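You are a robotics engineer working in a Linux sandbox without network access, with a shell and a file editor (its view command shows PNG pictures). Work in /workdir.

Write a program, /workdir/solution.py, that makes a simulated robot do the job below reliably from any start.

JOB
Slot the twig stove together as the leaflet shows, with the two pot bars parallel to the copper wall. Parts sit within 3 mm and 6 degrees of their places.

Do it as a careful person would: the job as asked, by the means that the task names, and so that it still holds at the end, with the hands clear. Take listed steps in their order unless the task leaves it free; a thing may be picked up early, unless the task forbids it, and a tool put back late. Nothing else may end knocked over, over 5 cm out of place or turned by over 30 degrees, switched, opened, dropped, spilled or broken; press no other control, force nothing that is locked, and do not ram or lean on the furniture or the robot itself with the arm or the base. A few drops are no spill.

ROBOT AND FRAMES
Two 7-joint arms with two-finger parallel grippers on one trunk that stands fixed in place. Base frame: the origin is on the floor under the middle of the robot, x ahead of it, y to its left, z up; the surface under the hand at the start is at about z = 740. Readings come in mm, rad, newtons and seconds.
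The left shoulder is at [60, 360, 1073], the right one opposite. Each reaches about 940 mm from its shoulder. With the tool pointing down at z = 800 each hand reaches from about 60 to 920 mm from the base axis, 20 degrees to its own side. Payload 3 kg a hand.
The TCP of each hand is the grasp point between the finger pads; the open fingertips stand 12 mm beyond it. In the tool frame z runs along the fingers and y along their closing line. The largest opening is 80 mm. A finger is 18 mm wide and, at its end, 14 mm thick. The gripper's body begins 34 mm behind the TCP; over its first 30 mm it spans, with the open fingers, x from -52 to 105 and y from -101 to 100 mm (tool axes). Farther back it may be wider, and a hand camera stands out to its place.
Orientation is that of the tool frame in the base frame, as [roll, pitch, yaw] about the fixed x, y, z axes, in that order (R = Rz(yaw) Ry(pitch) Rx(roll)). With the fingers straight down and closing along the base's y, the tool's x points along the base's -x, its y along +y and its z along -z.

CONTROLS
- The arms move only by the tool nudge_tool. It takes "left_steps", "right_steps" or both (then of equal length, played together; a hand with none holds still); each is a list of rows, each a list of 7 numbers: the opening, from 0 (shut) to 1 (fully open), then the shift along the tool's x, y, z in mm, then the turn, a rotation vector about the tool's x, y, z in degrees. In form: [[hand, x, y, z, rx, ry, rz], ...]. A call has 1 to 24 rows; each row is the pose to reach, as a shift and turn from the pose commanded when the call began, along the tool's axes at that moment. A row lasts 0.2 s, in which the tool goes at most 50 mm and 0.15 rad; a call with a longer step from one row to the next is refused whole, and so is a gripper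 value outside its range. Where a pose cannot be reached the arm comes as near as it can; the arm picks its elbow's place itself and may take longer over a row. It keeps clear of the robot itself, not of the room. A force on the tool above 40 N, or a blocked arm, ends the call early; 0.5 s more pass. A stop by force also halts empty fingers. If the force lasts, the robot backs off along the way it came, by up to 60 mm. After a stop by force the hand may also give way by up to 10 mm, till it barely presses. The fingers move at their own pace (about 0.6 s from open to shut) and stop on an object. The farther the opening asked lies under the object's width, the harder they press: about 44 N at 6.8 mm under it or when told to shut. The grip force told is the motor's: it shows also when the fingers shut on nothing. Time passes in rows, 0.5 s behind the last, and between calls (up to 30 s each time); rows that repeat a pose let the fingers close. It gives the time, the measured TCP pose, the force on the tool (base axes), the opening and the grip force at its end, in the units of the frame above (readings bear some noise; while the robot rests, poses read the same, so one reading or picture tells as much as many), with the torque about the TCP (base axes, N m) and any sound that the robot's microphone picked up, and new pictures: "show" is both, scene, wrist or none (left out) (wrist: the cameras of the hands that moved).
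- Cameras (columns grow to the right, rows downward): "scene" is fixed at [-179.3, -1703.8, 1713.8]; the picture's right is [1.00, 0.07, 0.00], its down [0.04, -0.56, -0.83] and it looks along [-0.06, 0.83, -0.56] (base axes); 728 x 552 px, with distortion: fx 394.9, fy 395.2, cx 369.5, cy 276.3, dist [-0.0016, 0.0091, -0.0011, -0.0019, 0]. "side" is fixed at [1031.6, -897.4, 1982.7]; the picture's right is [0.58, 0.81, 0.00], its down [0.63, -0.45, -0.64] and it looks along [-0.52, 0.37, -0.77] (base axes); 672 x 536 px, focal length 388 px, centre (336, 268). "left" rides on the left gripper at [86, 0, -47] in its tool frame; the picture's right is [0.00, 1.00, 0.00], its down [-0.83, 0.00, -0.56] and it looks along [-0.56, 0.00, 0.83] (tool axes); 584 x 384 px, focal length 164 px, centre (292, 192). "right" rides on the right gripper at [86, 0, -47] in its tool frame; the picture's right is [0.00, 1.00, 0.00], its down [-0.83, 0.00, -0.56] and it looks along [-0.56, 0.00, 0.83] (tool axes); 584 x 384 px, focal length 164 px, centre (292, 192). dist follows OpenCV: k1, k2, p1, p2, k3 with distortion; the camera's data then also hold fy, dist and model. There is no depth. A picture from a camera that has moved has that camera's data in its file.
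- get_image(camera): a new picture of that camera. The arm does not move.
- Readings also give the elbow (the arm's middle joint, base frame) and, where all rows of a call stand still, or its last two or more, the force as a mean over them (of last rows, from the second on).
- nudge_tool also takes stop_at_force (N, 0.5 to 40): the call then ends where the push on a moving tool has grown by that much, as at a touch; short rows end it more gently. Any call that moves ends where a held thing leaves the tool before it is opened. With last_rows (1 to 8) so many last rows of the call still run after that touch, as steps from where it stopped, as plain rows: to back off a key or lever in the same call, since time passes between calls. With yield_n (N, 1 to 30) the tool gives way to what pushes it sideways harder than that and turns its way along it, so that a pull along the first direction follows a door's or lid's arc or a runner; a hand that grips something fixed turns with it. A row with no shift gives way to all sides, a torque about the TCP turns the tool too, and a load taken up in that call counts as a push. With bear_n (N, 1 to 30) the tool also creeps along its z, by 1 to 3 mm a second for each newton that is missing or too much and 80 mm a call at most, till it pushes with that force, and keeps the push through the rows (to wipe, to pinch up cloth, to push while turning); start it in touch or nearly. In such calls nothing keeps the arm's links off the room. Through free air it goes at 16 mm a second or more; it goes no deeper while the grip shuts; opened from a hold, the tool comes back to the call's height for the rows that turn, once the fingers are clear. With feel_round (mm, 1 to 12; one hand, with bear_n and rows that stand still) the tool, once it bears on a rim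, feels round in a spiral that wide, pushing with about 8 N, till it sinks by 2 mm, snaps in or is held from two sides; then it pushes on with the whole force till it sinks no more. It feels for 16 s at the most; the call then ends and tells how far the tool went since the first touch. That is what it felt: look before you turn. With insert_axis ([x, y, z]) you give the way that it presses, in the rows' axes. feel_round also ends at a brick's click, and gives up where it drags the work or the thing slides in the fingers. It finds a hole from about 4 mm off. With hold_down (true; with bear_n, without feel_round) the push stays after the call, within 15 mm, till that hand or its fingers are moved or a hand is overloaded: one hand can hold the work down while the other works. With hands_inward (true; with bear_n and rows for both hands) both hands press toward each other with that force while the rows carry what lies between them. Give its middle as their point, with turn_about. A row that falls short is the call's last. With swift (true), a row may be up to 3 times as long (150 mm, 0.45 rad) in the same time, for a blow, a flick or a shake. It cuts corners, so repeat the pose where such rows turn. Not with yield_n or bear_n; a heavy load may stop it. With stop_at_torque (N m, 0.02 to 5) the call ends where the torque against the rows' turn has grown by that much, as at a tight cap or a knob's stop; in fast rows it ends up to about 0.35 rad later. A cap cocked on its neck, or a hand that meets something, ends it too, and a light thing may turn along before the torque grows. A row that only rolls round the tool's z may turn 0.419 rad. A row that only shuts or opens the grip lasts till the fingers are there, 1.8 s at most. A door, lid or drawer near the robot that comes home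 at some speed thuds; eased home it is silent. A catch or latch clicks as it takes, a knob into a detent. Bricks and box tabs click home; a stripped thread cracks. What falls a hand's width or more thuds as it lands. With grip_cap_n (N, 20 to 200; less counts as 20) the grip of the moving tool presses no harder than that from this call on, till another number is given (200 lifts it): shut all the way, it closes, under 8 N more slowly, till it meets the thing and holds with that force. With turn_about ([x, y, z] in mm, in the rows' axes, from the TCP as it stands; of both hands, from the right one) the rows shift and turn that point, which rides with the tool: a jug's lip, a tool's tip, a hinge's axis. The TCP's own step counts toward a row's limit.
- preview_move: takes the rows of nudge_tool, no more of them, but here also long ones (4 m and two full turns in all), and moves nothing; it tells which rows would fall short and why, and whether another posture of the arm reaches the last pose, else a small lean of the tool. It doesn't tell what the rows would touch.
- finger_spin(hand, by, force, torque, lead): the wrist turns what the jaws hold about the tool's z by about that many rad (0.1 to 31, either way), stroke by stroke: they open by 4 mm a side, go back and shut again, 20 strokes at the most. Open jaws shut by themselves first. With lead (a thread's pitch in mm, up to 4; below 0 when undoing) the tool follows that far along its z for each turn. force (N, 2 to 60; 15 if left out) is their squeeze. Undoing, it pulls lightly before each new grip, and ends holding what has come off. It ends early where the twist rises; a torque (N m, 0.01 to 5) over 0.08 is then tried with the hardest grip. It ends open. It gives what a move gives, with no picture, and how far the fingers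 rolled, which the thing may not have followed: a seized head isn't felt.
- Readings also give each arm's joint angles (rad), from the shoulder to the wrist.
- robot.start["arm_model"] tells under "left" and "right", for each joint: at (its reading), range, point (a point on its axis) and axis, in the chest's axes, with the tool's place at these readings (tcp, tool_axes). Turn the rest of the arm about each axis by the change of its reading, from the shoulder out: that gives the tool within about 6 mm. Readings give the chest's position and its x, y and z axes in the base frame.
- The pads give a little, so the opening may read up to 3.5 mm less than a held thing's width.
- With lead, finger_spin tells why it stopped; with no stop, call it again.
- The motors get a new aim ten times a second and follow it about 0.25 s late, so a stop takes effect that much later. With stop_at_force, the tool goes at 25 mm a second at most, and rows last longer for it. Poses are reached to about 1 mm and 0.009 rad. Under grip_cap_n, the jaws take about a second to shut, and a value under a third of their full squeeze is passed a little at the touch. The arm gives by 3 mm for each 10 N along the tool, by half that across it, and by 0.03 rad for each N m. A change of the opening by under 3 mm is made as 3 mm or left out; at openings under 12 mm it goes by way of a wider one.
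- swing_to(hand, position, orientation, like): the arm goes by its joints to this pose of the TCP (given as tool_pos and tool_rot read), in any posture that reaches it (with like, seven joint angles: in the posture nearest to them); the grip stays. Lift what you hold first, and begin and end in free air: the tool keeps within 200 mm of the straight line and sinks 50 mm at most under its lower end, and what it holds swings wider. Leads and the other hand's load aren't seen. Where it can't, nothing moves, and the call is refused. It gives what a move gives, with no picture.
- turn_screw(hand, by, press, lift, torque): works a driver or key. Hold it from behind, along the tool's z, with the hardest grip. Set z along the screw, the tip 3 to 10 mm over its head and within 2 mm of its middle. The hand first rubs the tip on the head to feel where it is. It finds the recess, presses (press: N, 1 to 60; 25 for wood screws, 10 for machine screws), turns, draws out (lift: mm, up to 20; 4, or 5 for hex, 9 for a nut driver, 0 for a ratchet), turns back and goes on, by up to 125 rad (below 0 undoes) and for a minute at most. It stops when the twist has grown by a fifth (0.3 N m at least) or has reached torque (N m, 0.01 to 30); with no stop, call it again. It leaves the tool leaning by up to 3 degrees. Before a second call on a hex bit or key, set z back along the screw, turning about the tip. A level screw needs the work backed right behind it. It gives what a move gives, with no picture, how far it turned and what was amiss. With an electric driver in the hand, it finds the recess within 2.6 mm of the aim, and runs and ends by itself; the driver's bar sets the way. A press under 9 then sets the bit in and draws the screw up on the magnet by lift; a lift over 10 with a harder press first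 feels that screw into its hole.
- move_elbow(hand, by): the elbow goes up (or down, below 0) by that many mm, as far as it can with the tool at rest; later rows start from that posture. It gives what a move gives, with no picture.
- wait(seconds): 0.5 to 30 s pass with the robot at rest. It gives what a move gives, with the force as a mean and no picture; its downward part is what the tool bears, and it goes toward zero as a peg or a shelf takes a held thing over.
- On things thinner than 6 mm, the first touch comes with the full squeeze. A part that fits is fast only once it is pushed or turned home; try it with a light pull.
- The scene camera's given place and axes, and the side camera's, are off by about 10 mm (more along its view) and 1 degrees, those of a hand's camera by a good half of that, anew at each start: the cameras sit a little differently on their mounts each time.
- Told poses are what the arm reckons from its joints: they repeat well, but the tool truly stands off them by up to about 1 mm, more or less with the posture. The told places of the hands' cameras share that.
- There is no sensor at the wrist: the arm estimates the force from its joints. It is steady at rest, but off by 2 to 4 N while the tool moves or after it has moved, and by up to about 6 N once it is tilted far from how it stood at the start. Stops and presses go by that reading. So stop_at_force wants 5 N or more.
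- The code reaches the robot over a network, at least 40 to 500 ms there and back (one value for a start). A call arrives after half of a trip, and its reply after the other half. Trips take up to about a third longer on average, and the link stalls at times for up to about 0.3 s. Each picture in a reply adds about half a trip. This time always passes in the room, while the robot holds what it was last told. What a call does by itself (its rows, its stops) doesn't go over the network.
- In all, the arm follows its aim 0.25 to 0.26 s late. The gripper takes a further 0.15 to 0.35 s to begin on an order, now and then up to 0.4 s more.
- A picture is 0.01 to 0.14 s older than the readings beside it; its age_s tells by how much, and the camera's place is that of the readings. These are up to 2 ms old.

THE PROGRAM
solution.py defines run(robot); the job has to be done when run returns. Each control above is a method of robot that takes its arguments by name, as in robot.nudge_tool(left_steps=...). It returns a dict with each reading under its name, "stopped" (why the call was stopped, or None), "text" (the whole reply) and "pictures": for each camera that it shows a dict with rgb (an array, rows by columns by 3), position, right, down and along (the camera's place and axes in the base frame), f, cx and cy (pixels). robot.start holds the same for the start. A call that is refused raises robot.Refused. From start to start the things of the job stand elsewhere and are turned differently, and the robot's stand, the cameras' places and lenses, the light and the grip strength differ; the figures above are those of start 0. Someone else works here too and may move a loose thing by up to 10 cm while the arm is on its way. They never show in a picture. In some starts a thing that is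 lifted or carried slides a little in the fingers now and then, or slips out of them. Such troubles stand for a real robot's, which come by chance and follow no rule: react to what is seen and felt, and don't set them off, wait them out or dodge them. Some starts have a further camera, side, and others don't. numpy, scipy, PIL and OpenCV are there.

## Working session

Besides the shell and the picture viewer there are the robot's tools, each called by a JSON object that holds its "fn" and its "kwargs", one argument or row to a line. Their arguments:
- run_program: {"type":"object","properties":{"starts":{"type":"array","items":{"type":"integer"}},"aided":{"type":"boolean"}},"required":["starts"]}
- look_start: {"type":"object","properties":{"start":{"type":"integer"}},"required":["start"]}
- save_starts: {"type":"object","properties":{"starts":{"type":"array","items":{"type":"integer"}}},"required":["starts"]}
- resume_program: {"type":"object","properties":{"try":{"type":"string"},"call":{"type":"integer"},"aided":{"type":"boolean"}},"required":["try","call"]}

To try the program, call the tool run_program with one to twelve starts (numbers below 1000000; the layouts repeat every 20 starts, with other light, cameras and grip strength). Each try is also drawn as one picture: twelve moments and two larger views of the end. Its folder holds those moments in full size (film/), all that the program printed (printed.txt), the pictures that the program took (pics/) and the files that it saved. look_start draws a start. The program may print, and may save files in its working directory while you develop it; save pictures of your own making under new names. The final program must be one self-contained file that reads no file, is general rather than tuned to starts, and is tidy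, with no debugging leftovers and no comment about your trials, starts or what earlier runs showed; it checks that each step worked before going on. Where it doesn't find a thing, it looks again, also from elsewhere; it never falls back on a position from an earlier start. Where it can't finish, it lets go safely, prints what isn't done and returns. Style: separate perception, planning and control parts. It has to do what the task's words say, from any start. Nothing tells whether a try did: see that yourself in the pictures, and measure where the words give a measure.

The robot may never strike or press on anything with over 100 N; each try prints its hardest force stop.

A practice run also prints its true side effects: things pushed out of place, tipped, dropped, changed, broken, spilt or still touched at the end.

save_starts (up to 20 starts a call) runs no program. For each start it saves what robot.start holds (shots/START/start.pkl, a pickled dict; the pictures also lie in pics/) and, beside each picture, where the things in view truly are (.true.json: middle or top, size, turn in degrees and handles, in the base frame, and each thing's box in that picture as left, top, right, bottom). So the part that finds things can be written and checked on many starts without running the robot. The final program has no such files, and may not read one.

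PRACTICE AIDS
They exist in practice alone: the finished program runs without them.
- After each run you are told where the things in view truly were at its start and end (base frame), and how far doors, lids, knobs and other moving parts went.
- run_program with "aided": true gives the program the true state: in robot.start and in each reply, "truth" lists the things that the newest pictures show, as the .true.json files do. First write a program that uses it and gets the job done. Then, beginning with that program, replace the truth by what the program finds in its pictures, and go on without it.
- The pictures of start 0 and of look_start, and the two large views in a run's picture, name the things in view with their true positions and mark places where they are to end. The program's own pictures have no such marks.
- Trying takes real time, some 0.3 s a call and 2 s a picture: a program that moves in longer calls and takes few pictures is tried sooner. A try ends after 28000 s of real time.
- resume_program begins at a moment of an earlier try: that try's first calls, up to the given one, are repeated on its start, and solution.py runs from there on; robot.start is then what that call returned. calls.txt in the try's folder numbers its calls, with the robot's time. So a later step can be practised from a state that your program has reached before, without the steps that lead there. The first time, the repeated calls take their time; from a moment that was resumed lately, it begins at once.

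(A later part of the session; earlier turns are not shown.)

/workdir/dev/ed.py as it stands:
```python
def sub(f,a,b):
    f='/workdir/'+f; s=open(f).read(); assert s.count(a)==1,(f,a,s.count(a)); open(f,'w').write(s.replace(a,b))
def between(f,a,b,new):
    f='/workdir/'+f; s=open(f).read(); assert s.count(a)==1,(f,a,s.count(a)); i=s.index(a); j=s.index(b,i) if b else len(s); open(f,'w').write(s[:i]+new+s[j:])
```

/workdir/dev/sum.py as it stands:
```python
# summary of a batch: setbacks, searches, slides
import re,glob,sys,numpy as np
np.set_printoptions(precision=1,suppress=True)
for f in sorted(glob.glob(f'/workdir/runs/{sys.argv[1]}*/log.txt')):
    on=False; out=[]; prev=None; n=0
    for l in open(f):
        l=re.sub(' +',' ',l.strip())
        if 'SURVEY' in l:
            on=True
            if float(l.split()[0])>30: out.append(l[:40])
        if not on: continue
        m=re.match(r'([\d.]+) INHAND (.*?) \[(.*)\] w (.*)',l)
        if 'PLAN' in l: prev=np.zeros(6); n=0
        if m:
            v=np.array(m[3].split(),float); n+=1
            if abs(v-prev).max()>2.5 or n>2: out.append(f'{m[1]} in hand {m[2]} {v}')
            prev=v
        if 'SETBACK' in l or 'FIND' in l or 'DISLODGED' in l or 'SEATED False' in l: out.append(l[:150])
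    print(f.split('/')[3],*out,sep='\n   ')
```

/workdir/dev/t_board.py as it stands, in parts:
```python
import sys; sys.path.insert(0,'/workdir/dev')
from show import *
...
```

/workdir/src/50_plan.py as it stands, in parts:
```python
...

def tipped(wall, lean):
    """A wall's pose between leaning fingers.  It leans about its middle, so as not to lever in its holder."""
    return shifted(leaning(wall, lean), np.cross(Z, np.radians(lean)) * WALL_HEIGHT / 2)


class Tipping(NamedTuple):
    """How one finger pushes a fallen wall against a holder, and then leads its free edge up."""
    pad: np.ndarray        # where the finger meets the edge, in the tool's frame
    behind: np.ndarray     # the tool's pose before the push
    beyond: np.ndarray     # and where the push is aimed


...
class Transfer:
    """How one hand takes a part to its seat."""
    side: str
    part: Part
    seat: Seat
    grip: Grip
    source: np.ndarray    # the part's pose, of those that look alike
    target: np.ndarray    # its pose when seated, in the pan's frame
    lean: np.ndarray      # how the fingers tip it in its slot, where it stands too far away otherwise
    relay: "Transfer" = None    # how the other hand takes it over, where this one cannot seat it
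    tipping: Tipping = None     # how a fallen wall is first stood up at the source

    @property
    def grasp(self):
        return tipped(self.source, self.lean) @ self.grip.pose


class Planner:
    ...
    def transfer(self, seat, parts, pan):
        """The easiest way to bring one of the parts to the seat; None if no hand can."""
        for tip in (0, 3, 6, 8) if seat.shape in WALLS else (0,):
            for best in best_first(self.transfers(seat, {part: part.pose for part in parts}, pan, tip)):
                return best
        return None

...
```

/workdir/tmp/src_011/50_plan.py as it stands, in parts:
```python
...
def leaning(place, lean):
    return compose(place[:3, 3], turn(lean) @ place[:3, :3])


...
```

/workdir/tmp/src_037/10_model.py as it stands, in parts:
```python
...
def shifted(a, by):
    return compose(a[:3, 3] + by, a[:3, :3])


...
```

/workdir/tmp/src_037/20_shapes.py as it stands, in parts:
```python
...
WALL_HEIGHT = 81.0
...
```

{"fn": "resume_program", "kwargs": {
  "try": "038_start281",
  "call": 203,
  "aided": true
}}

```text
start 281: the program ran to its end; ended at 406 s after 46 calls; force stops 0; side effects: none; picture: runs/039_start281/film.png
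truly, at the start (base frame, mm): black fire basket middle [834.0, 222.0, 766.0], turned -121.0 degrees; grooved corner post middle [684.0, -55.0, 805.0], turned -90.0 degrees; grooved corner post middle [684.0, -115.0, 805.0], turned -90.0 degrees; grooved corner post middle [684.0, -175.0, 805.0], turned -90.0 degrees; grooved corner post middle [684.0, -235.0, 805.0], turned -90.0 degrees; vented stove wall middle [690.0, 360.0, 790.0], turned -90.0 degrees; vented stove wall middle [755.0, 360.0, 790.0], turned -90.0 degrees; vented stove wall middle [820.0, 360.0, 790.0], turned -90.0 degrees; copper feed wall middle [884.0, 360.0, 790.0], turned -90.0 degrees; black top frame middle [849.0, -103.0, 758.0], turned -172.0 degrees; pot bar middle [829.0, -205.0, 761.0], turned 0.0 degrees; pot bar middle [829.0, -260.0, 761.0], turned 0.0 degrees; square ash pan middle [804.0, 80.0, 765.0], turned -90.0 degrees; twig stove board middle [779.0, 80.0, 751.0], turned -90.0 degrees
truly, at the end (base frame, mm): black fire basket middle [764.0, 77.0, 778.0], turned -42.0 degrees; grooved corner post middle [817.0, 132.0, 817.0], turned -89.0 degrees; grooved corner post middle [710.0, 22.0, 817.0], turned -89.0 degrees; grooved corner post middle [708.0, 130.0, 817.0], turned -179.0 degrees; grooved corner post middle [818.0, 24.0, 817.0], turned -179.0 degrees; vented stove wall middle [818.0, 77.0, 822.0], turned -89.0 degrees; vented stove wall middle [765.0, 23.0, 822.0], turned 1.0 degrees; vented stove wall middle [763.0, 131.0, 822.0], turned 1.0 degrees; copper feed wall middle [884.0, 360.0, 790.0], turned -90.0 degrees; black top frame middle [849.0, -102.0, 758.0], turned -172.0 degrees; pot bar middle [829.0, -204.0, 761.0], turned 0.0 degrees; pot bar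 middle [829.0, -259.0, 761.0], turned 0.0 degrees; square ash pan middle [763.0, 77.0, 765.0], turned -89.0 degrees; twig stove board middle [778.0, 80.0, 751.0], turned -90.0 degrees; twig stove leaflet middle [1070.0, 67.0, 873.0], turned -95.0 degrees
--- 7 0 72 stretch 714.0
shut [-2.7  0.1 72.7] lean 6.0 F [-3.0, -0.3, 3.5] My 0.65 w 2.6 j4 0.689
 up [-2.9  0.1 72.7] lean 5.9 F [-3.5, 0.0, 1.4] My 0.69 w 2.6 j4 0.689
 up [-3.6  0.  73.2] lean 5.8 F [-3.0, 0.1, -1.6] My 0.62 w 2.2 j4 0.702
 up [-4.1 -0.2 74.8] lean 5.8 F [-3.1, 0.2, -1.0] My 0.63 w 2.2 j4 0.712
 up [-3.6 -0.4 76.4] lean 5.8 F [-3.4, -0.2, -2.3] My 0.61 w 2.2 j4 0.705
--- 7 1.5 72 stretch 715.5
shut [-0.4  0.2 71.7] lean 6.1 F [-1.7, 1.0, 1.0] My 0.82 w 2.9 j4 0.635
 up [-1.3  0.3 71.9] lean 6.0 F [-1.2, 1.3, -1.4] My 0.81 w 2.6 j4 0.654
 up [-1.6  0.1 72.5] lean 5.9 F [-1.6, 1.7, -3.2] My 0.75 w 2.6 j4 0.656
 up [-1.4  0.3 74.7] lean 5.8 F [-2.1, 1.7, -2.9] My 0.75 w 2.6 j4 0.646
 up [-1.9 -0.3 76.1] lean 5.9 F [-1.9, 1.5, -2.8] My 0.76 w 2.6 j4 0.663
--- 6.5 -1.5 72 stretch 714.1
shut [-3.5  0.  72.2] lean 5.8 F [-5.1, 0.2, 1.0] My 0.47 w 2.2 j4 0.695
 up [-3.6  0.  72.2] lean 5.7 F [-4.3, 0.7, -1.6] My 0.47 w 2.2 j4 0.689
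 up [-3.8  0.  72.3] lean 5.8 F [-2.4, 0.4, -8.3] My 0.48 w 2.2 j4 0.707
 up [-2.7 -0.2 79.7] lean 6.1 F [-5.0, 0.7, 0.9] My 0.42 w 2.6 j4 0.707
 up [-3.2 -0.3 79.8] lean 5.9 F [-4.9, 0.6, -2.6] My 0.43 w 2.2 j4 0.709
--- 6.5 -1 79 stretch 714.1
shut [-3.1 -0.4 78.6] lean 5.8 F [-1.8, -0.4, 1.8] My 0.63 w 2.2 j4 0.7
 up [-2.9 -0.4 78.6] lean 5.7 F [-2.0, -0.2, -0.5] My 0.66 w 2.2 j4 0.682
 up [-3.1 -0.2 80.4] lean 5.7 F [-1.1, 0.2, -1.4] My 0.69 w 2.2 j4 0.688
 up [-3.3  0.  82.6] lean 5.7 F [-1.0, -1.0, -0.9] My 0.71 w 1.9 j4 0.7
 up [-3.2 -0.3 84.5] lean 5.6 F [-0.7, 0.0, -2.3] My 0.73 w 2.2 j4 0.698
--- 5 -6.2 72 stretch 714.4
shut [-5.7  0.3 72.7] lean 4.7 F [9.8, 1.2, 1.8] My 0.34 w 1.9 j4 0.67
 up [-5.7  0.3 72.7] lean 4.6 F [8.9, 1.2, 0.3] My 0.33 w 1.9 j4 0.66
 up [-5.8  0.3 72.8] lean 4.6 F [9.7, 1.2, -2.4] My 0.29 w 1.9 j4 0.661
 up [-6.5  0.3 72.7] lean 4.5 F [8.4, 1.4, -5.5] My 0.32 w 1.9 j4 0.67
 up [-6.7  0.3 72.8] lean 4.4 F [8.1, 2.7, -7.9] My 0.3 w 1.9 j4 0.668
[('copper feed wall', [884.0, 360.0, 790.0]), ('twig stove board', [778.0, 80.0, 751.0])]
```

```bash
cd /workdir; cat > /tmp/e.py <<'E'
import sys; sys.path.insert(0,'/workdir/dev')
from ed import *
f='src/50_plan.py'
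between(f,'def tipped(wall, lean):','class Tipping(NamedTuple):','''def tipped(wall, lean):
    """A wall's pose as leaning fingers take it.  Its top stays over the slot, or else it would jam there."""
    return shifted(leaning(wall, lean), np.cross(Z, np.radians(lean)) * WALL_HEIGHT)


''')
sub(f,'(0, 3, 6, 8) if','(0, 4, 7.5, 10) if')
sub(f,'# how the fingers tip it in its slot, where it stands too far away otherwise','# how the fingers lean to take it, where it stands too far away otherwise')
E
python /tmp/e.py; dev/build.sh
```

```text
2100 solution.py
```

{"fn": "run_program", "kwargs": {
  "starts": [201,241,261,281],
  "aided": true
}}

```text
start 201: the program ran to its end; ended at 525 s after 274 calls; force stops 0; side effects: none; picture: runs/040_start201/film.png
truly, at the start (base frame, mm): black fire basket middle [834.0, 222.0, 766.0], turned -121.0 degrees; grooved corner post middle [684.0, -55.0, 805.0], turned -90.0 degrees; grooved corner post middle [684.0, -115.0, 805.0], turned -90.0 degrees; grooved corner post middle [684.0, -175.0, 805.0], turned -90.0 degrees; grooved corner post middle [684.0, -235.0, 805.0], turned -90.0 degrees; vented stove wall middle [690.0, 360.0, 790.0], turned -90.0 degrees; vented stove wall middle [755.0, 360.0, 790.0], turned -90.0 degrees; vented stove wall middle [820.0, 360.0, 790.0], turned -90.0 degrees; copper feed wall middle [884.0, 360.0, 790.0], turned -90.0 degrees; black top frame middle [849.0, -103.0, 758.0], turned -173.0 degrees; pot bar middle [829.0, -205.0, 761.0], turned 0.0 degrees; pot bar middle [829.0, -260.0, 761.0], turned 0.0 degrees; twig stove board middle [779.0, 80.0, 751.0], turned -90.0 degrees; square ash pan middle [804.0, 80.0, 765.0], turned -90.0 degrees
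truly, at the end (base frame, mm): black fire basket middle [764.0, 77.0, 778.0], turned -135.0 degrees; grooved corner post middle [817.0, 132.0, 817.0], turned -89.0 degrees; grooved corner post middle [709.0, 131.0, 817.0], turned -179.0 degrees; grooved corner post middle [710.0, 23.0, 817.0], turned -89.0 degrees; grooved corner post middle [819.0, 24.0, 817.0], turned -179.0 degrees; vented stove wall middle [818.0, 78.0, 822.0], turned -89.0 degrees; vented stove wall middle [764.0, 24.0, 822.0], turned 1.0 degrees; vented stove wall middle [763.0, 132.0, 822.0], turned 1.0 degrees; copper feed wall middle [710.0, 77.0, 822.0], turned -89.0 degrees; black top frame middle [763.0, 78.0, 872.0], turned -89.0 degrees; pot bar middle [785.0, 78.0, 878.0], turned 91.0 degrees; pot bar middle [741.0, 78.0, 878.0], turned 91.0 degrees
The stove is assembled.

start 241: the program ran to its end; ended at 496 s after 287 calls; force stops 0; side effects: none; picture: runs/040_start241/film.png
truly, at the start (base frame, mm): black fire basket middle [834.0, 222.0, 766.0], turned -121.0 degrees; grooved corner post middle [684.0, -55.0, 805.0], turned -90.0 degrees; grooved corner post middle [684.0, -115.0, 805.0], turned -90.0 degrees; grooved corner post middle [684.0, -175.0, 805.0], turned -90.0 degrees; grooved corner post middle [684.0, -235.0, 805.0], turned -90.0 degrees; vented stove wall middle [690.0, 360.0, 790.0], turned -90.0 degrees; vented stove wall middle [755.0, 360.0, 790.0], turned -90.0 degrees; vented stove wall middle [820.0, 360.0, 790.0], turned -90.0 degrees; copper feed wall middle [884.0, 360.0, 790.0], turned -90.0 degrees; black top frame middle [849.0, -103.0, 758.0], turned -173.0 degrees; pot bar middle [829.0, -205.0, 761.0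], turned 0.0 degrees; pot bar middle [829.0, -260.0, 761.0], turned 0.0 degrees; square ash pan middle [804.0, 80.0, 765.0], turned -90.0 degrees; twig stove board middle [779.0, 80.0, 751.0], turned -90.0 degrees
truly, at the end (base frame, mm): black fire basket middle [761.0, 77.0, 778.0], turned -155.0 degrees; grooved corner post middle [814.0, 131.0, 817.0], turned -90.0 degrees; grooved corner post middle [707.0, 22.0, 817.0], turned -90.0 degrees; grooved corner post middle [706.0, 131.0, 817.0], turned -179.0 degrees; grooved corner post middle [815.0, 23.0, 817.0], turned -180.0 degrees; vented stove wall middle [815.0, 78.0, 822.0], turned -90.0 degrees; vented stove wall middle [761.0, 22.0, 822.0], turned 0.0 degrees; vented stove wall middle [761.0, 131.0, 822.0], turned 0.0 degrees; copper feed wall middle [707.0, 77.0, 822.0], turned -90.0 degrees; black top frame middle [761.0, 77.0, 872.0], turned 90.0 degrees; pot bar middle [783.0, 78.0, 878.0], turned 90.0 degrees; pot bar middle [739.0, 77.0, 878.0], turned 91.0 degrees
The stove is assembled.

start 261: the program ran to its end; ended at 520 s after 288 calls; force stops 0; side effects: none; picture: runs/040_start261/film.png
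truly, at the start (base frame, mm): black fire basket middle [834.0, 222.0, 766.0], turned -121.0 degrees; grooved corner post middle [684.0, -55.0, 805.0], turned -90.0 degrees; grooved corner post middle [684.0, -115.0, 805.0], turned -90.0 degrees; grooved corner post middle [684.0, -175.0, 805.0], turned -90.0 degrees; grooved corner post middle [684.0, -235.0, 805.0], turned -90.0 degrees; vented stove wall middle [690.0, 360.0, 790.0], turned -90.0 degrees; vented stove wall middle [755.0, 360.0, 790.0], turned -90.0 degrees; vented stove wall middle [820.0, 360.0, 790.0], turned -90.0 degrees; copper feed wall middle [884.0, 360.0, 790.0], turned -90.0 degrees; black top frame middle [849.0, -103.0, 758.0], turned -172.0 degrees; pot bar middle [829.0, -205.0, 761.0], turned 0.0 degrees; pot bar middle [829.0, -260.0, 761.0], turned 0.0 degrees; twig stove board middle [779.0, 80.0, 751.0], turned -90.0 degrees; square ash pan middle [804.0, 80.0, 765.0], turned -90.0 degrees
truly, at the end (base frame, mm): black fire basket middle [765.0, 78.0, 778.0], turned -139.0 degrees; grooved corner post middle [817.0, 133.0, 817.0], turned -89.0 degrees; grooved corner post middle [711.0, 23.0, 817.0], turned -89.0 degrees; grooved corner post middle [710.0, 132.0, 817.0], turned -179.0 degrees; grooved corner post middle [819.0, 25.0, 817.0], turned -179.0 degrees; vented stove wall middle [818.0, 79.0, 822.0], turned -89.0 degrees; vented stove wall middle [766.0, 24.0, 822.0], turned 1.0 degrees; vented stove wall middle [763.0, 132.0, 822.0], turned 1.0 degrees; copper feed wall middle [711.0, 78.0, 822.0], turned -89.0 degrees; black top frame middle [765.0, 79.0, 872.0], turned 91.0 degrees; pot bar middle [787.0, 79.0, 878.0], turned 90.0 degrees; pot bar middle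 [742.0, 78.0, 878.0], turned 91.0 degrees
The stove is assembled.

start 281: the program ran to its end; ended at 534 s after 295 calls; force stops 0; side effects: none; picture: runs/040_start281/film.png
truly, at the start (base frame, mm): black fire basket middle [834.0, 222.0, 766.0], turned -121.0 degrees; grooved corner post middle [684.0, -55.0, 805.0], turned -90.0 degrees; grooved corner post middle [684.0, -115.0, 805.0], turned -90.0 degrees; grooved corner post middle [684.0, -175.0, 805.0], turned -90.0 degrees; grooved corner post middle [684.0, -235.0, 805.0], turned -90.0 degrees; vented stove wall middle [690.0, 360.0, 790.0], turned -90.0 degrees; vented stove wall middle [755.0, 360.0, 790.0], turned -90.0 degrees; vented stove wall middle [820.0, 360.0, 790.0], turned -90.0 degrees; copper feed wall middle [884.0, 360.0, 790.0], turned -90.0 degrees; black top frame middle [849.0, -103.0, 758.0], turned -172.0 degrees; pot bar middle [829.0, -205.0, 761.0], turned 0.0 degrees; pot bar middle [829.0, -260.0, 761.0], turned 0.0 degrees; square ash pan middle [804.0, 80.0, 765.0], turned -90.0 degrees; twig stove board middle [779.0, 80.0, 751.0], turned -90.0 degrees
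truly, at the end (base frame, mm): black fire basket middle [765.0, 78.0, 778.0], turned -142.0 degrees; grooved corner post middle [817.0, 133.0, 817.0], turned -89.0 degrees; grooved corner post middle [709.0, 132.0, 817.0], turned -179.0 degrees; grooved corner post middle [710.0, 24.0, 817.0], turned -89.0 degrees; grooved corner post middle [818.0, 25.0, 817.0], turned -180.0 degrees; vented stove wall middle [818.0, 78.0, 822.0], turned -90.0 degrees; vented stove wall middle [764.0, 24.0, 822.0], turned 0.0 degrees; vented stove wall middle [763.0, 132.0, 822.0], turned 0.0 degrees; copper feed wall middle [710.0, 79.0, 822.0], turned -90.0 degrees; black top frame middle [763.0, 78.0, 872.0], turned 91.0 degrees; pot bar middle [785.0, 79.0, 878.0], turned 91.0 degrees; pot bar middle [741.0, 79.0, 878.0], turned 91.0 degrees
Setback: the vented wall is not seen where it was
The stove is assembled.
```

```bash
cd /workdir; ls; ls runs | tail -20; python dev/sum.py 040
```

```text
dev
pics
runs
shots
solution.py
src
start0
tmp
037_start194
037_start195
037_start196
037_start197
037_start198
037_start199
037_start200
037_start201
037_start202
037_start203
037_start221
038_start201
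038_start241
038_start261
038_start281
039_start281
040_start201
040_start241
040_start261
040_start281
040_start201
040_start241
040_start261
   439.6 in hand pot bar [ 0.6 -0.1  3.   0.  -0.2 -0.1]
040_start281
   250.5 SETBACK in pick_up the vented wall is not seen where it was
   269.2 FIND vented wall True [754.28 360.42 747.38 -0.47 -0.17 -90.16]
   269.2 SEATED False vented wall [ -4.91 336.43 -33.77 -0.17 0.47 88.98]
   297.4 in hand vented wall [-0.5 -0.  -2.9  0.1  0.1 -0.1]
```

```bash
cd /workdir; wc -l src/*.py; cat src/70_job.py
```

```text
   176 src/10_model.py
   314 src/20_shapes.py
   269 src/30_vision.py
   393 src/40_scene.py
   438 src/50_plan.py
    94 src/60_control.py
   355 src/70_job.py
  2039 total
# =============================================================================
# The job
# =============================================================================

SPARE_TRIES = 12                       # for each of the leaflet's steps
TOUCH, PUSH, SNAG = 7.0, 13.0, 20.0    # newtons


class Job:
    def __init__(self, robot):
        self.arms = Arms(robot)
        self.scene = Scene()
        self.planner = Planner(self.scene)
        self.steps = leaflet_steps()
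        self.seats = [seat for step in self.steps for seat in step]
        self.carried = None    # the transfer whose part is in the fingers
        self.in_hand = None    # that part's pose in the tool's frame
        self.astray = None     # a part that has to be seen again before the work goes on

    # ---- moving

    def load_of(self, side):
        return self.carried if self.carried and self.carried.side == side else None

    def move(self, side, path):
        if not self.load_of(side):
            self.arms.raise_elbow(side)
        self.arms.follow({side: path})

    def path_to(self, side, goal):
        return self.planner.route(side, self.arms.tool(side), goal, self.load_of(side))

    def withdraw(self, side, back=0):
        self.move(side, self.path_to(side, self.planner.rest_pose(side, back)))

    def travel(self, side, goal):
        """Takes a hand, with what it carries, to a pose; the other arm makes way if it has to."""
        path, other = self.path_to(side, goal), OTHER[side]
        for back in (0, 120):
            if not passes(side, path, self.arms.solid(other)):
                self.withdraw(other, back)
        if not passes(side, path, self.arms.solid(other)):
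            raise Setback("the arms are in each other's way")
        self.move(side, path)

    def post_lookout(self, transfer):
        """Puts the free hand where its camera will see the part over its seat from the side."""
        other = OTHER[transfer.side]
        if not transfer.relay:
            lookout = self.planner.lookout(transfer, self.arms.tool(other), self.arms.solid(transfer.side))
            if lookout is not None:
                self.travel(other, lookout)

    # ---- looking

    def take_views(self, sides=SIDES):
        hands = sum((hand_solid(self.arms.width(side)).at(self.arms.tool(side)) for side in SIDES), Boxes())
        return [View(self.arms.picture(side), self.arms.tool(side), self.arms.width(side), self.scene.mounts[side],
                     hands) for side in sides]

    def look(self, side):
        """A view from this hand and one from the other, their poses corrected by the board and the stove."""
        if self.carried:
            self.carried.part.pose = self.arms.tool(self.carried.side) @ self.in_hand
        views = self.take_views((side, OTHER[side]))
        if not self.scene.take_bearings(views):
            self.scene.find_stove(self.look_round(self.scene.pan))
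            raise Setback("the stove is not seen where it was")
        return views

    def look_round(self, place):
        """Views of a place on the board from several sides."""
        spot = self.scene.on_board(place)[:3, 3]
        side = min((side for side in SIDES if not self.load_of(side)),
                   key=lambda side: np.linalg.norm(SHOULDERS[side] - spot))
        self.withdraw(OTHER[side])
        views = []
        for stop in self.planner.round_tour(side, spot):
            self.travel(side, stop)
            views += self.take_views([side])
        self.scene.take_bearings(views)
        return views

    def survey(self):
        for lap in range(4):
            self.scene.mounts = Scene().mounts
            views = self.take_views()
            for view in views:
                spot_mount(view)
            self.scene.board = spot_board(views)
            for goals in zip(*(self.planner.survey_poses(side, lap) for side in SIDES)):
                self.arms.follow({side: leg(side, self.arms.tool(side), goal, FREE_PACE)
                                  for side, goal in zip(SIDES, goals)})
                views += self.take_views()
            if self.scene.board is not None and self.scene.survey(views):
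                return
        raise Setback("the kit was not found")

    def seek(self, part, seats):
        """Looks for a part, first round where it was and then all over the board."""
        views = self.look_round(part.pose)
        if not self.scene.find(views, part, seats, search_area(self.scene.board, part.pose)):
            for s in SIGNS:
                views += self.look_round(self.scene.board @ pose(s * 200 * Y))
            if not self.scene.find(views, part, seats, search_area(self.scene.board)):
                raise Setback(f"a {part.shape.name} is nowhere to be seen")

    # ---- gripping

    def reach(self, side, tool, opening, back=Z):
        self.arms.openings[side] = opening
        self.arms.step_to(side, shifted(tool, back * (LOOK_HEIGHT - 5)))
        if self.arms.feel_to(side, tool, TOUCH + 2) and distance(self.arms.tool(side), tool)[0] > 2.5:
            raise Setback("the fingers met something on their way down")

    def shut(self, side, grip):
        self.arms.set_opening(side, 0)
        if not self.arms.holds(side, grip.width):
            raise Setback("the fingers missed their grip")

    def tip_up(self, transfer, view):
        side, tipping, tool = transfer.side, transfer.tipping, view.as_told(transfer.grasp)
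        self.reach(side, view.as_told(tipping.behind), TIPPING_OPENING)
        if not self.arms.feel_to(side, view.as_told(tipping.beyond), TOUCH):
            raise Setback("the fallen wall did not come up against the holder")
        path = arc(view.as_told(transfer.source), self.arms.tool(side), shifted(tool, Z * 5), tipping.pad)
        if self.arms.send({side: path + [tool]}, stop_at_force=SNAG + TOUCH):
            raise Setback("the fallen wall is caught")

    def drag(self, part, side, tool, shift):
        """Presses the shut fingers on a fallen part and slides it along."""
        self.travel(side, shifted(tool, Z * LOOK_HEIGHT))
        views = self.look(side)
        if self.scene.confirm(views, part):
            self.arms.set_opening(side, 0)
            self.arms.feel_to(side, shifted(views[0].as_told(tool), -Z * 3), TOUCH)
            self.arms.wipe_to(side, shifted(self.arms.tool(side), shift), TOUCH)
            self.let_go(side)

    def grasp(self, transfer, view, back=Z):
        """Grips a part where the hand's view has just shown it."""
        side, part = transfer.side, transfer.part
        if transfer.tipping:
            self.tip_up(transfer, view)
        else:
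            source = part.shape.nearest_alike(part.pose, transfer.source)
            if distance(source, transfer.source)[1] > 30:
                self.astray = None
                raise Setback(f"the {part.shape.name} lies another way round")
            transfer.source = source
            opening = transfer.grip.opening(PICK_PLAY + np.linalg.norm(transfer.lean))
            self.reach(side, view.as_told(transfer.grasp), opening, back)
        self.shut(side, transfer.grip)
        along_pads = as_six(inverse(self.arms.tool(side)) @ view.as_told(transfer.grasp)) * (1, 0, 1, 0, 1, 0)
        self.carried, self.in_hand, self.astray = transfer, as_pose(along_pads) @ inverse(transfer.grip.pose), None

    def let_go(self, side, back=Z):
        """Opens the fingers a little, draws them back, and opens them wide."""
        if self.load_of(side):
            self.astray, self.carried = self.carried.part, None
            self.astray.pose = self.arms.tool(side) @ self.in_hand
        if self.arms.openings[side] == 0:
            self.arms.set_opening(side, min(FULL_OPENING, max(13, self.arms.width(side) + 2 * RELEASE_PLAY)))
        self.arms.step_to(side, drawn_in(side, shifted(self.arms.tool(side), back * LOOK_HEIGHT)))
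        self.arms.openings[side] = FULL_OPENING
        self.arms.step_to(side, drawn_in(side, shifted(self.arms.tool(side), back * 20)))

    def free_empty_hands(self):
        for side in SIDES:
            holding = self.load_of(side) and self.arms.holds(side, self.carried.grip.width)
            if self.arms.openings[side] < FULL_OPENING and not holding:
                self.let_go(side)

    # ---- one part

    def pick_up(self, transfer):
        side, part = transfer.side, transfer.part
        self.travel(side, self.planner.viewpoint(transfer))
        self.post_lookout(transfer)
        views = self.look(side)
        self.astray = part
        if not self.scene.confirm(views, part, STILL_THERE.get(part.shape, MISSING)):
            raise Setback(f"the {part.shape.name} is not seen where it was")
        self.grasp(transfer, views[0])
        if self.arms.feel_to(side, shifted(self.arms.tool(side), Z * 18), SNAG):
            self.let_go(side)
            raise Setback(f"the {part.shape.name} is caught")

    def hand_over(self, transfer):
        giver, relay = transfer.side, transfer.relay
        back = -relay.grasp[:3, 2]
        self.withdraw(relay.side)
        self.travel(giver, relay.source @ transfer.grip.pose)
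        self.move(relay.side, self.path_to(relay.side, shifted(relay.grasp, back * MEETING_APPROACH)))
        self.arms.step_to(relay.side, shifted(relay.grasp, back * LOOK_HEIGHT))
        self.grasp(relay, self.measure(transfer, True)[1], back)
        self.let_go(giver, -self.arms.tool(giver)[:3, 2])
        self.arms.step_to(giver, self.arms.tool(giver) @ pose(-Z * MEETING_APPROACH / 2))

    def measure(self, transfer, knocked):
        """Finds out how the part sits in the fingers.  Gives the views that showed it."""
        if not self.arms.holds(transfer.side, transfer.grip.width):
            raise Setback(f"the {transfer.part.shape.name} slipped out")
        views = self.look(transfer.side)
        tool = views[0].tool.pose
        transfer.part.pose = tool @ self.in_hand
        self.scene.measure_held(views, transfer.part, tool, knocked)
        self.in_hand = inverse(tool) @ transfer.part.pose
        return views

    def aim(self, transfer, knocked):
        """The tool's pose at which the held part, as it is seen now, would be seated."""
        view = self.measure(transfer, knocked)[0]
        return view.as_told(self.scene.pan @ transfer.target @ inverse(self.in_hand))

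    def line_up(self, transfer, knocked):
        """Brings the held part over its seat's mouth, measuring again after a large correction."""
        side = transfer.side
        for height in (16, 12, 8):
            seated = self.aim(transfer, knocked)
            goal = shifted(seated, Z * (transfer.seat.depth + height))
            miss = np.hypot(*((goal - self.arms.tool(side)) @ self.in_hand[:, 3])[:2])
            if miss > 12:
                self.travel(side, goal)
            else:
                self.arms.feel_to(side, goal, TOUCH)
            if miss < 2:
                break
        return seated

    def put_in(self, transfer):
        """Lowers the held part into its seat; where it catches, lifts it and tries a little to one side."""
        side, seat = transfer.side, transfer.seat
        self.travel(side, self.planner.hover_pose(transfer))
        for attempt, aside in enumerate((0, 0, 2, -2)):
            seated = self.line_up(transfer, bool(attempt or transfer.tipping))
            seated = shifted(seated, aside * square_to(seated[:3, 0], Z))
            self.arms.feel_to(side, shifted(seated, Z * (seat.depth + 3)), TOUCH)
            for force in (TOUCH, PUSH):
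                self.arms.feel_to(side, shifted(seated, -Z * force / 2), force)
                short = self.arms.tool(side)[2, 3] - seated[2, 3]
                if short > seat.depth - 1.5 or short < 1.5:
                    break
            if short < seat.guided or self.arms.tool(side)[2, 3] - self.aim(transfer, True)[2, 3] < seat.guided:
                return
            lift = max(8, seat.depth + HOVER_HEIGHT - short)
            self.arms.feel_to(side, shifted(self.arms.tool(side), Z * lift), SNAG)
        self.put_back(transfer)
        raise Setback(f"the {transfer.part.shape.name} does not go in")

    def put_back(self, transfer):
        """Sets the held part down where it came from."""
        if transfer.part.shape.solid.at(transfer.source).gap(self.planner.obstacles(transfer.part)) > 10:
            raise Setback(f"the {transfer.part.shape.name} has no place to go back to")
        tool = transfer.grasp @ inverse(self.in_hand @ transfer.grip.pose)
        self.travel(transfer.side, shifted(tool, Z * 25))
        self.arms.feel_to(transfer.side, shifted(tool, -Z * 3), TOUCH)
        self.let_go(transfer.side)

    def check(self, transfer, earlier):
        """Makes sure that the part sits in its seat, and that those in the earlier seats still do."""
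        part = transfer.part
        part.pose = self.scene.pan @ transfer.target
        views = self.look(transfer.side)
        if not self.scene.confirm_seated(views, part, transfer.seat):
            raise Setback(f"the {part.shape.name} is not seen in its place")
        self.astray = self.scene.dislodged(views, earlier)

    # ---- the whole stove

    def draw_stove_nearer(self):
        """Slides the pan toward the robot if the hands could not reach its far side."""
        shift = self.planner.shortfall(self.scene.open_among(self.seats))
        for side, grip, tool in self.planner.stove_grips(shift)[:1] if shift.any() else ():
            on_pan = inverse(self.scene.pan) @ tool
            self.travel(side, shifted(tool, Z * LOOK_HEIGHT))
            self.reach(side, self.look(side)[0].as_told(self.scene.pan @ on_pan), grip.opening(RELEASE_PLAY))
            self.shut(side, grip)
            gripped = self.arms.tool(side)
            self.arms.feel_to(side, shifted(gripped, shift), SNAG)
            self.scene.pan = self.scene.on_board(self.arms.tool(side) @ inverse(gripped) @ self.scene.pan)
            self.let_go(side)
            self.look(side)

    def make_room(self, seat):
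        """Slides a fallen part to where it can be taken, or else gives a transfer that clears the way to it."""
        part = self.astray = self.scene.parts_for(seat)[0]
        if drag := next(self.planner.drags(seat, part), None):
            self.drag(part, *drag)
        elif parking := self.planner.parking(part):
            return parking
        raise Setback(f"no hand could take the {part.shape.name} as it lay")

    def advance(self, step):
        """Fills one more seat of a step, going on from wherever a setback has left things."""
        seats = self.scene.open_among(step)
        self.free_empty_hands()
        if self.astray:
            self.seek(self.astray, seats)
            found, self.astray = self.astray, None
            if self.scene.count_if_seated(found, seats):
                return
        if self.carried:
            self.post_lookout(self.carried)
        else:
            if seats == step and step[0].shape is POST:
                self.draw_stove_nearer()
            self.pick_up(self.planner.next_transfer(seats) or self.make_room(seats[0]))
        if self.carried.relay:
            self.hand_over(self.carried)
            self.post_lookout(self.carried)
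        transfer = self.carried
        self.put_in(transfer)
        self.let_go(transfer.side)
        if transfer.seat in seats:
            self.check(transfer, [seat for seat in step if seat not in seats])

    def carry_out(self, step):
        for _ in range(len(step) + SPARE_TRIES):
            try:
                self.advance(step)
            except Setback as setback:
                print(f"Setback: {setback}")
            if not self.scene.open_among(step):
                return
        raise Setback(f"a {step[0].shape.name} could not be put in")

    def assemble(self):
        self.survey()
        for step in self.steps:
            self.carry_out(step)
        self.scene.dislodged(self.look_round(self.scene.pan), self.seats)

    def clear_hands(self):
        with suppress(Setback):
            self.free_empty_hands()
            if self.carried:
                self.put_back(self.carried)
        for side in SIDES if self.scene.pan is not None else ():
            with suppress(Setback):
                if self.load_of(side):
                    self.arms.feel_to(side, shifted(self.arms.tool(side), -Z * 220), TOUCH)
                    self.let_go(side)
                self.withdraw(side)


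def run(robot):
    job = Job(robot)
    try:
        job.assemble()
    except Setback as setback:
        print(f"Giving up: {setback}")
    job.clear_hands()
    missing = [seat.shape.name for seat in job.scene.open_among(job.seats)]
    print(f"Not done; not in place: {', '.join(missing)}" if missing else "The stove is assembled.")
```

```bash
cd /workdir; grep -n -E "^ *2(3[5-9]|4|5[0-2])" runs/040_start281/log.txt | cut -c1-220 | head -50
```

```text
218: 238.0   mv l 9 7.0 TOUCH [817.8  78.1 852.9] err [-0.08 -0.35  3.32] 0.3 w 1.9 F [1.4, 1.1, 0.3] j [ 0.23  1.16  0.2   0.82 -0.02  1.11 -1.24] ey 270
219: 239.3   mv l 3   [817.7  78.1 852.9] err [-0.1  0.   0. ] 0.0 w 12.8 F [1.2, 1.3, 0.2] j [ 0.23  1.16  0.2   0.82 -0.02  1.11 -1.24] ey 270
220: 240.9   mv l 5   [817.9  78.3 897.4] err [ 0.2  0.2 -0.5] 0.0 w 12.8 F [2.1, 0.9, 1.1] j [ 0.23  1.1   0.2   0.81 -0.02  1.18 -1.23] ey 272
221: 242.1   mv l 3   [818.   78.1 917.5] err [ 0.1 -0.2  0.1] 0.1 w 80.0 F [-1.4, -0.7, 1.7] j [ 0.23  1.08  0.2   0.81 -0.02  1.21 -1.23] ey 272
222: 242.1 views 25
223: 242.1     fit board 0.89/227  | stove 0.83/431 [-0.13  0.07 -0.09  0.01  0.06  0.01] tools 0.6/0.13 0.4/0.04
224: 242.1     fit vented wall 0.83/64 [ 0.23  1.27 -1.63  0.58 -0.59 -0.04]
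225: 242.1     fit vented wall 0.83/61 [-0.08  1.78 -2.14  0.88 -1.25 -0.39]
226: 242.1 SEATED True vented wall [ 0.31  1.41 -1.63  0.58 -0.59 -0.05]
227: 242.1 PLAN vented wall ('left', 10, array([753.46, 360.49, 749.22,   0.02,   0.  , -89.96]), array([ 0., -0., -0.]))
228: 246.1   mv l 13   [729.4 361.6 868. ] err [0.96 1.15 1.78] 0.6 w 80.0 F [0.6, 1.2, 0.1] j [-0.22  0.63  0.21  1.73  0.06  0.81 -1.67] ey 398
229: 250.5   mv r 18   [ 759.8 -150.4  992.8] err [-0.11  0.07  0.29] 0.2 w 79.4 F [0.7, -0.5, 0.2] j [-0.04  0.63  0.37  1.44  0.04  1.03 -1.32] ey -341
230: 250.5 views 26
231: 250.5     fit board 0.90/354  | stove 0.78/196 [-0.13 -0.56 -0.34  0.05 -0.02 -0.13] tools 0.6/0.07 0.9/0.05
232: 250.5     fit vented wall 0.34/80 [-0.05 -2.04  0.2  -1.46 -0.05 -0.08]
233: 250.5 SETBACK in pick_up the vented wall is not seen where it was
```

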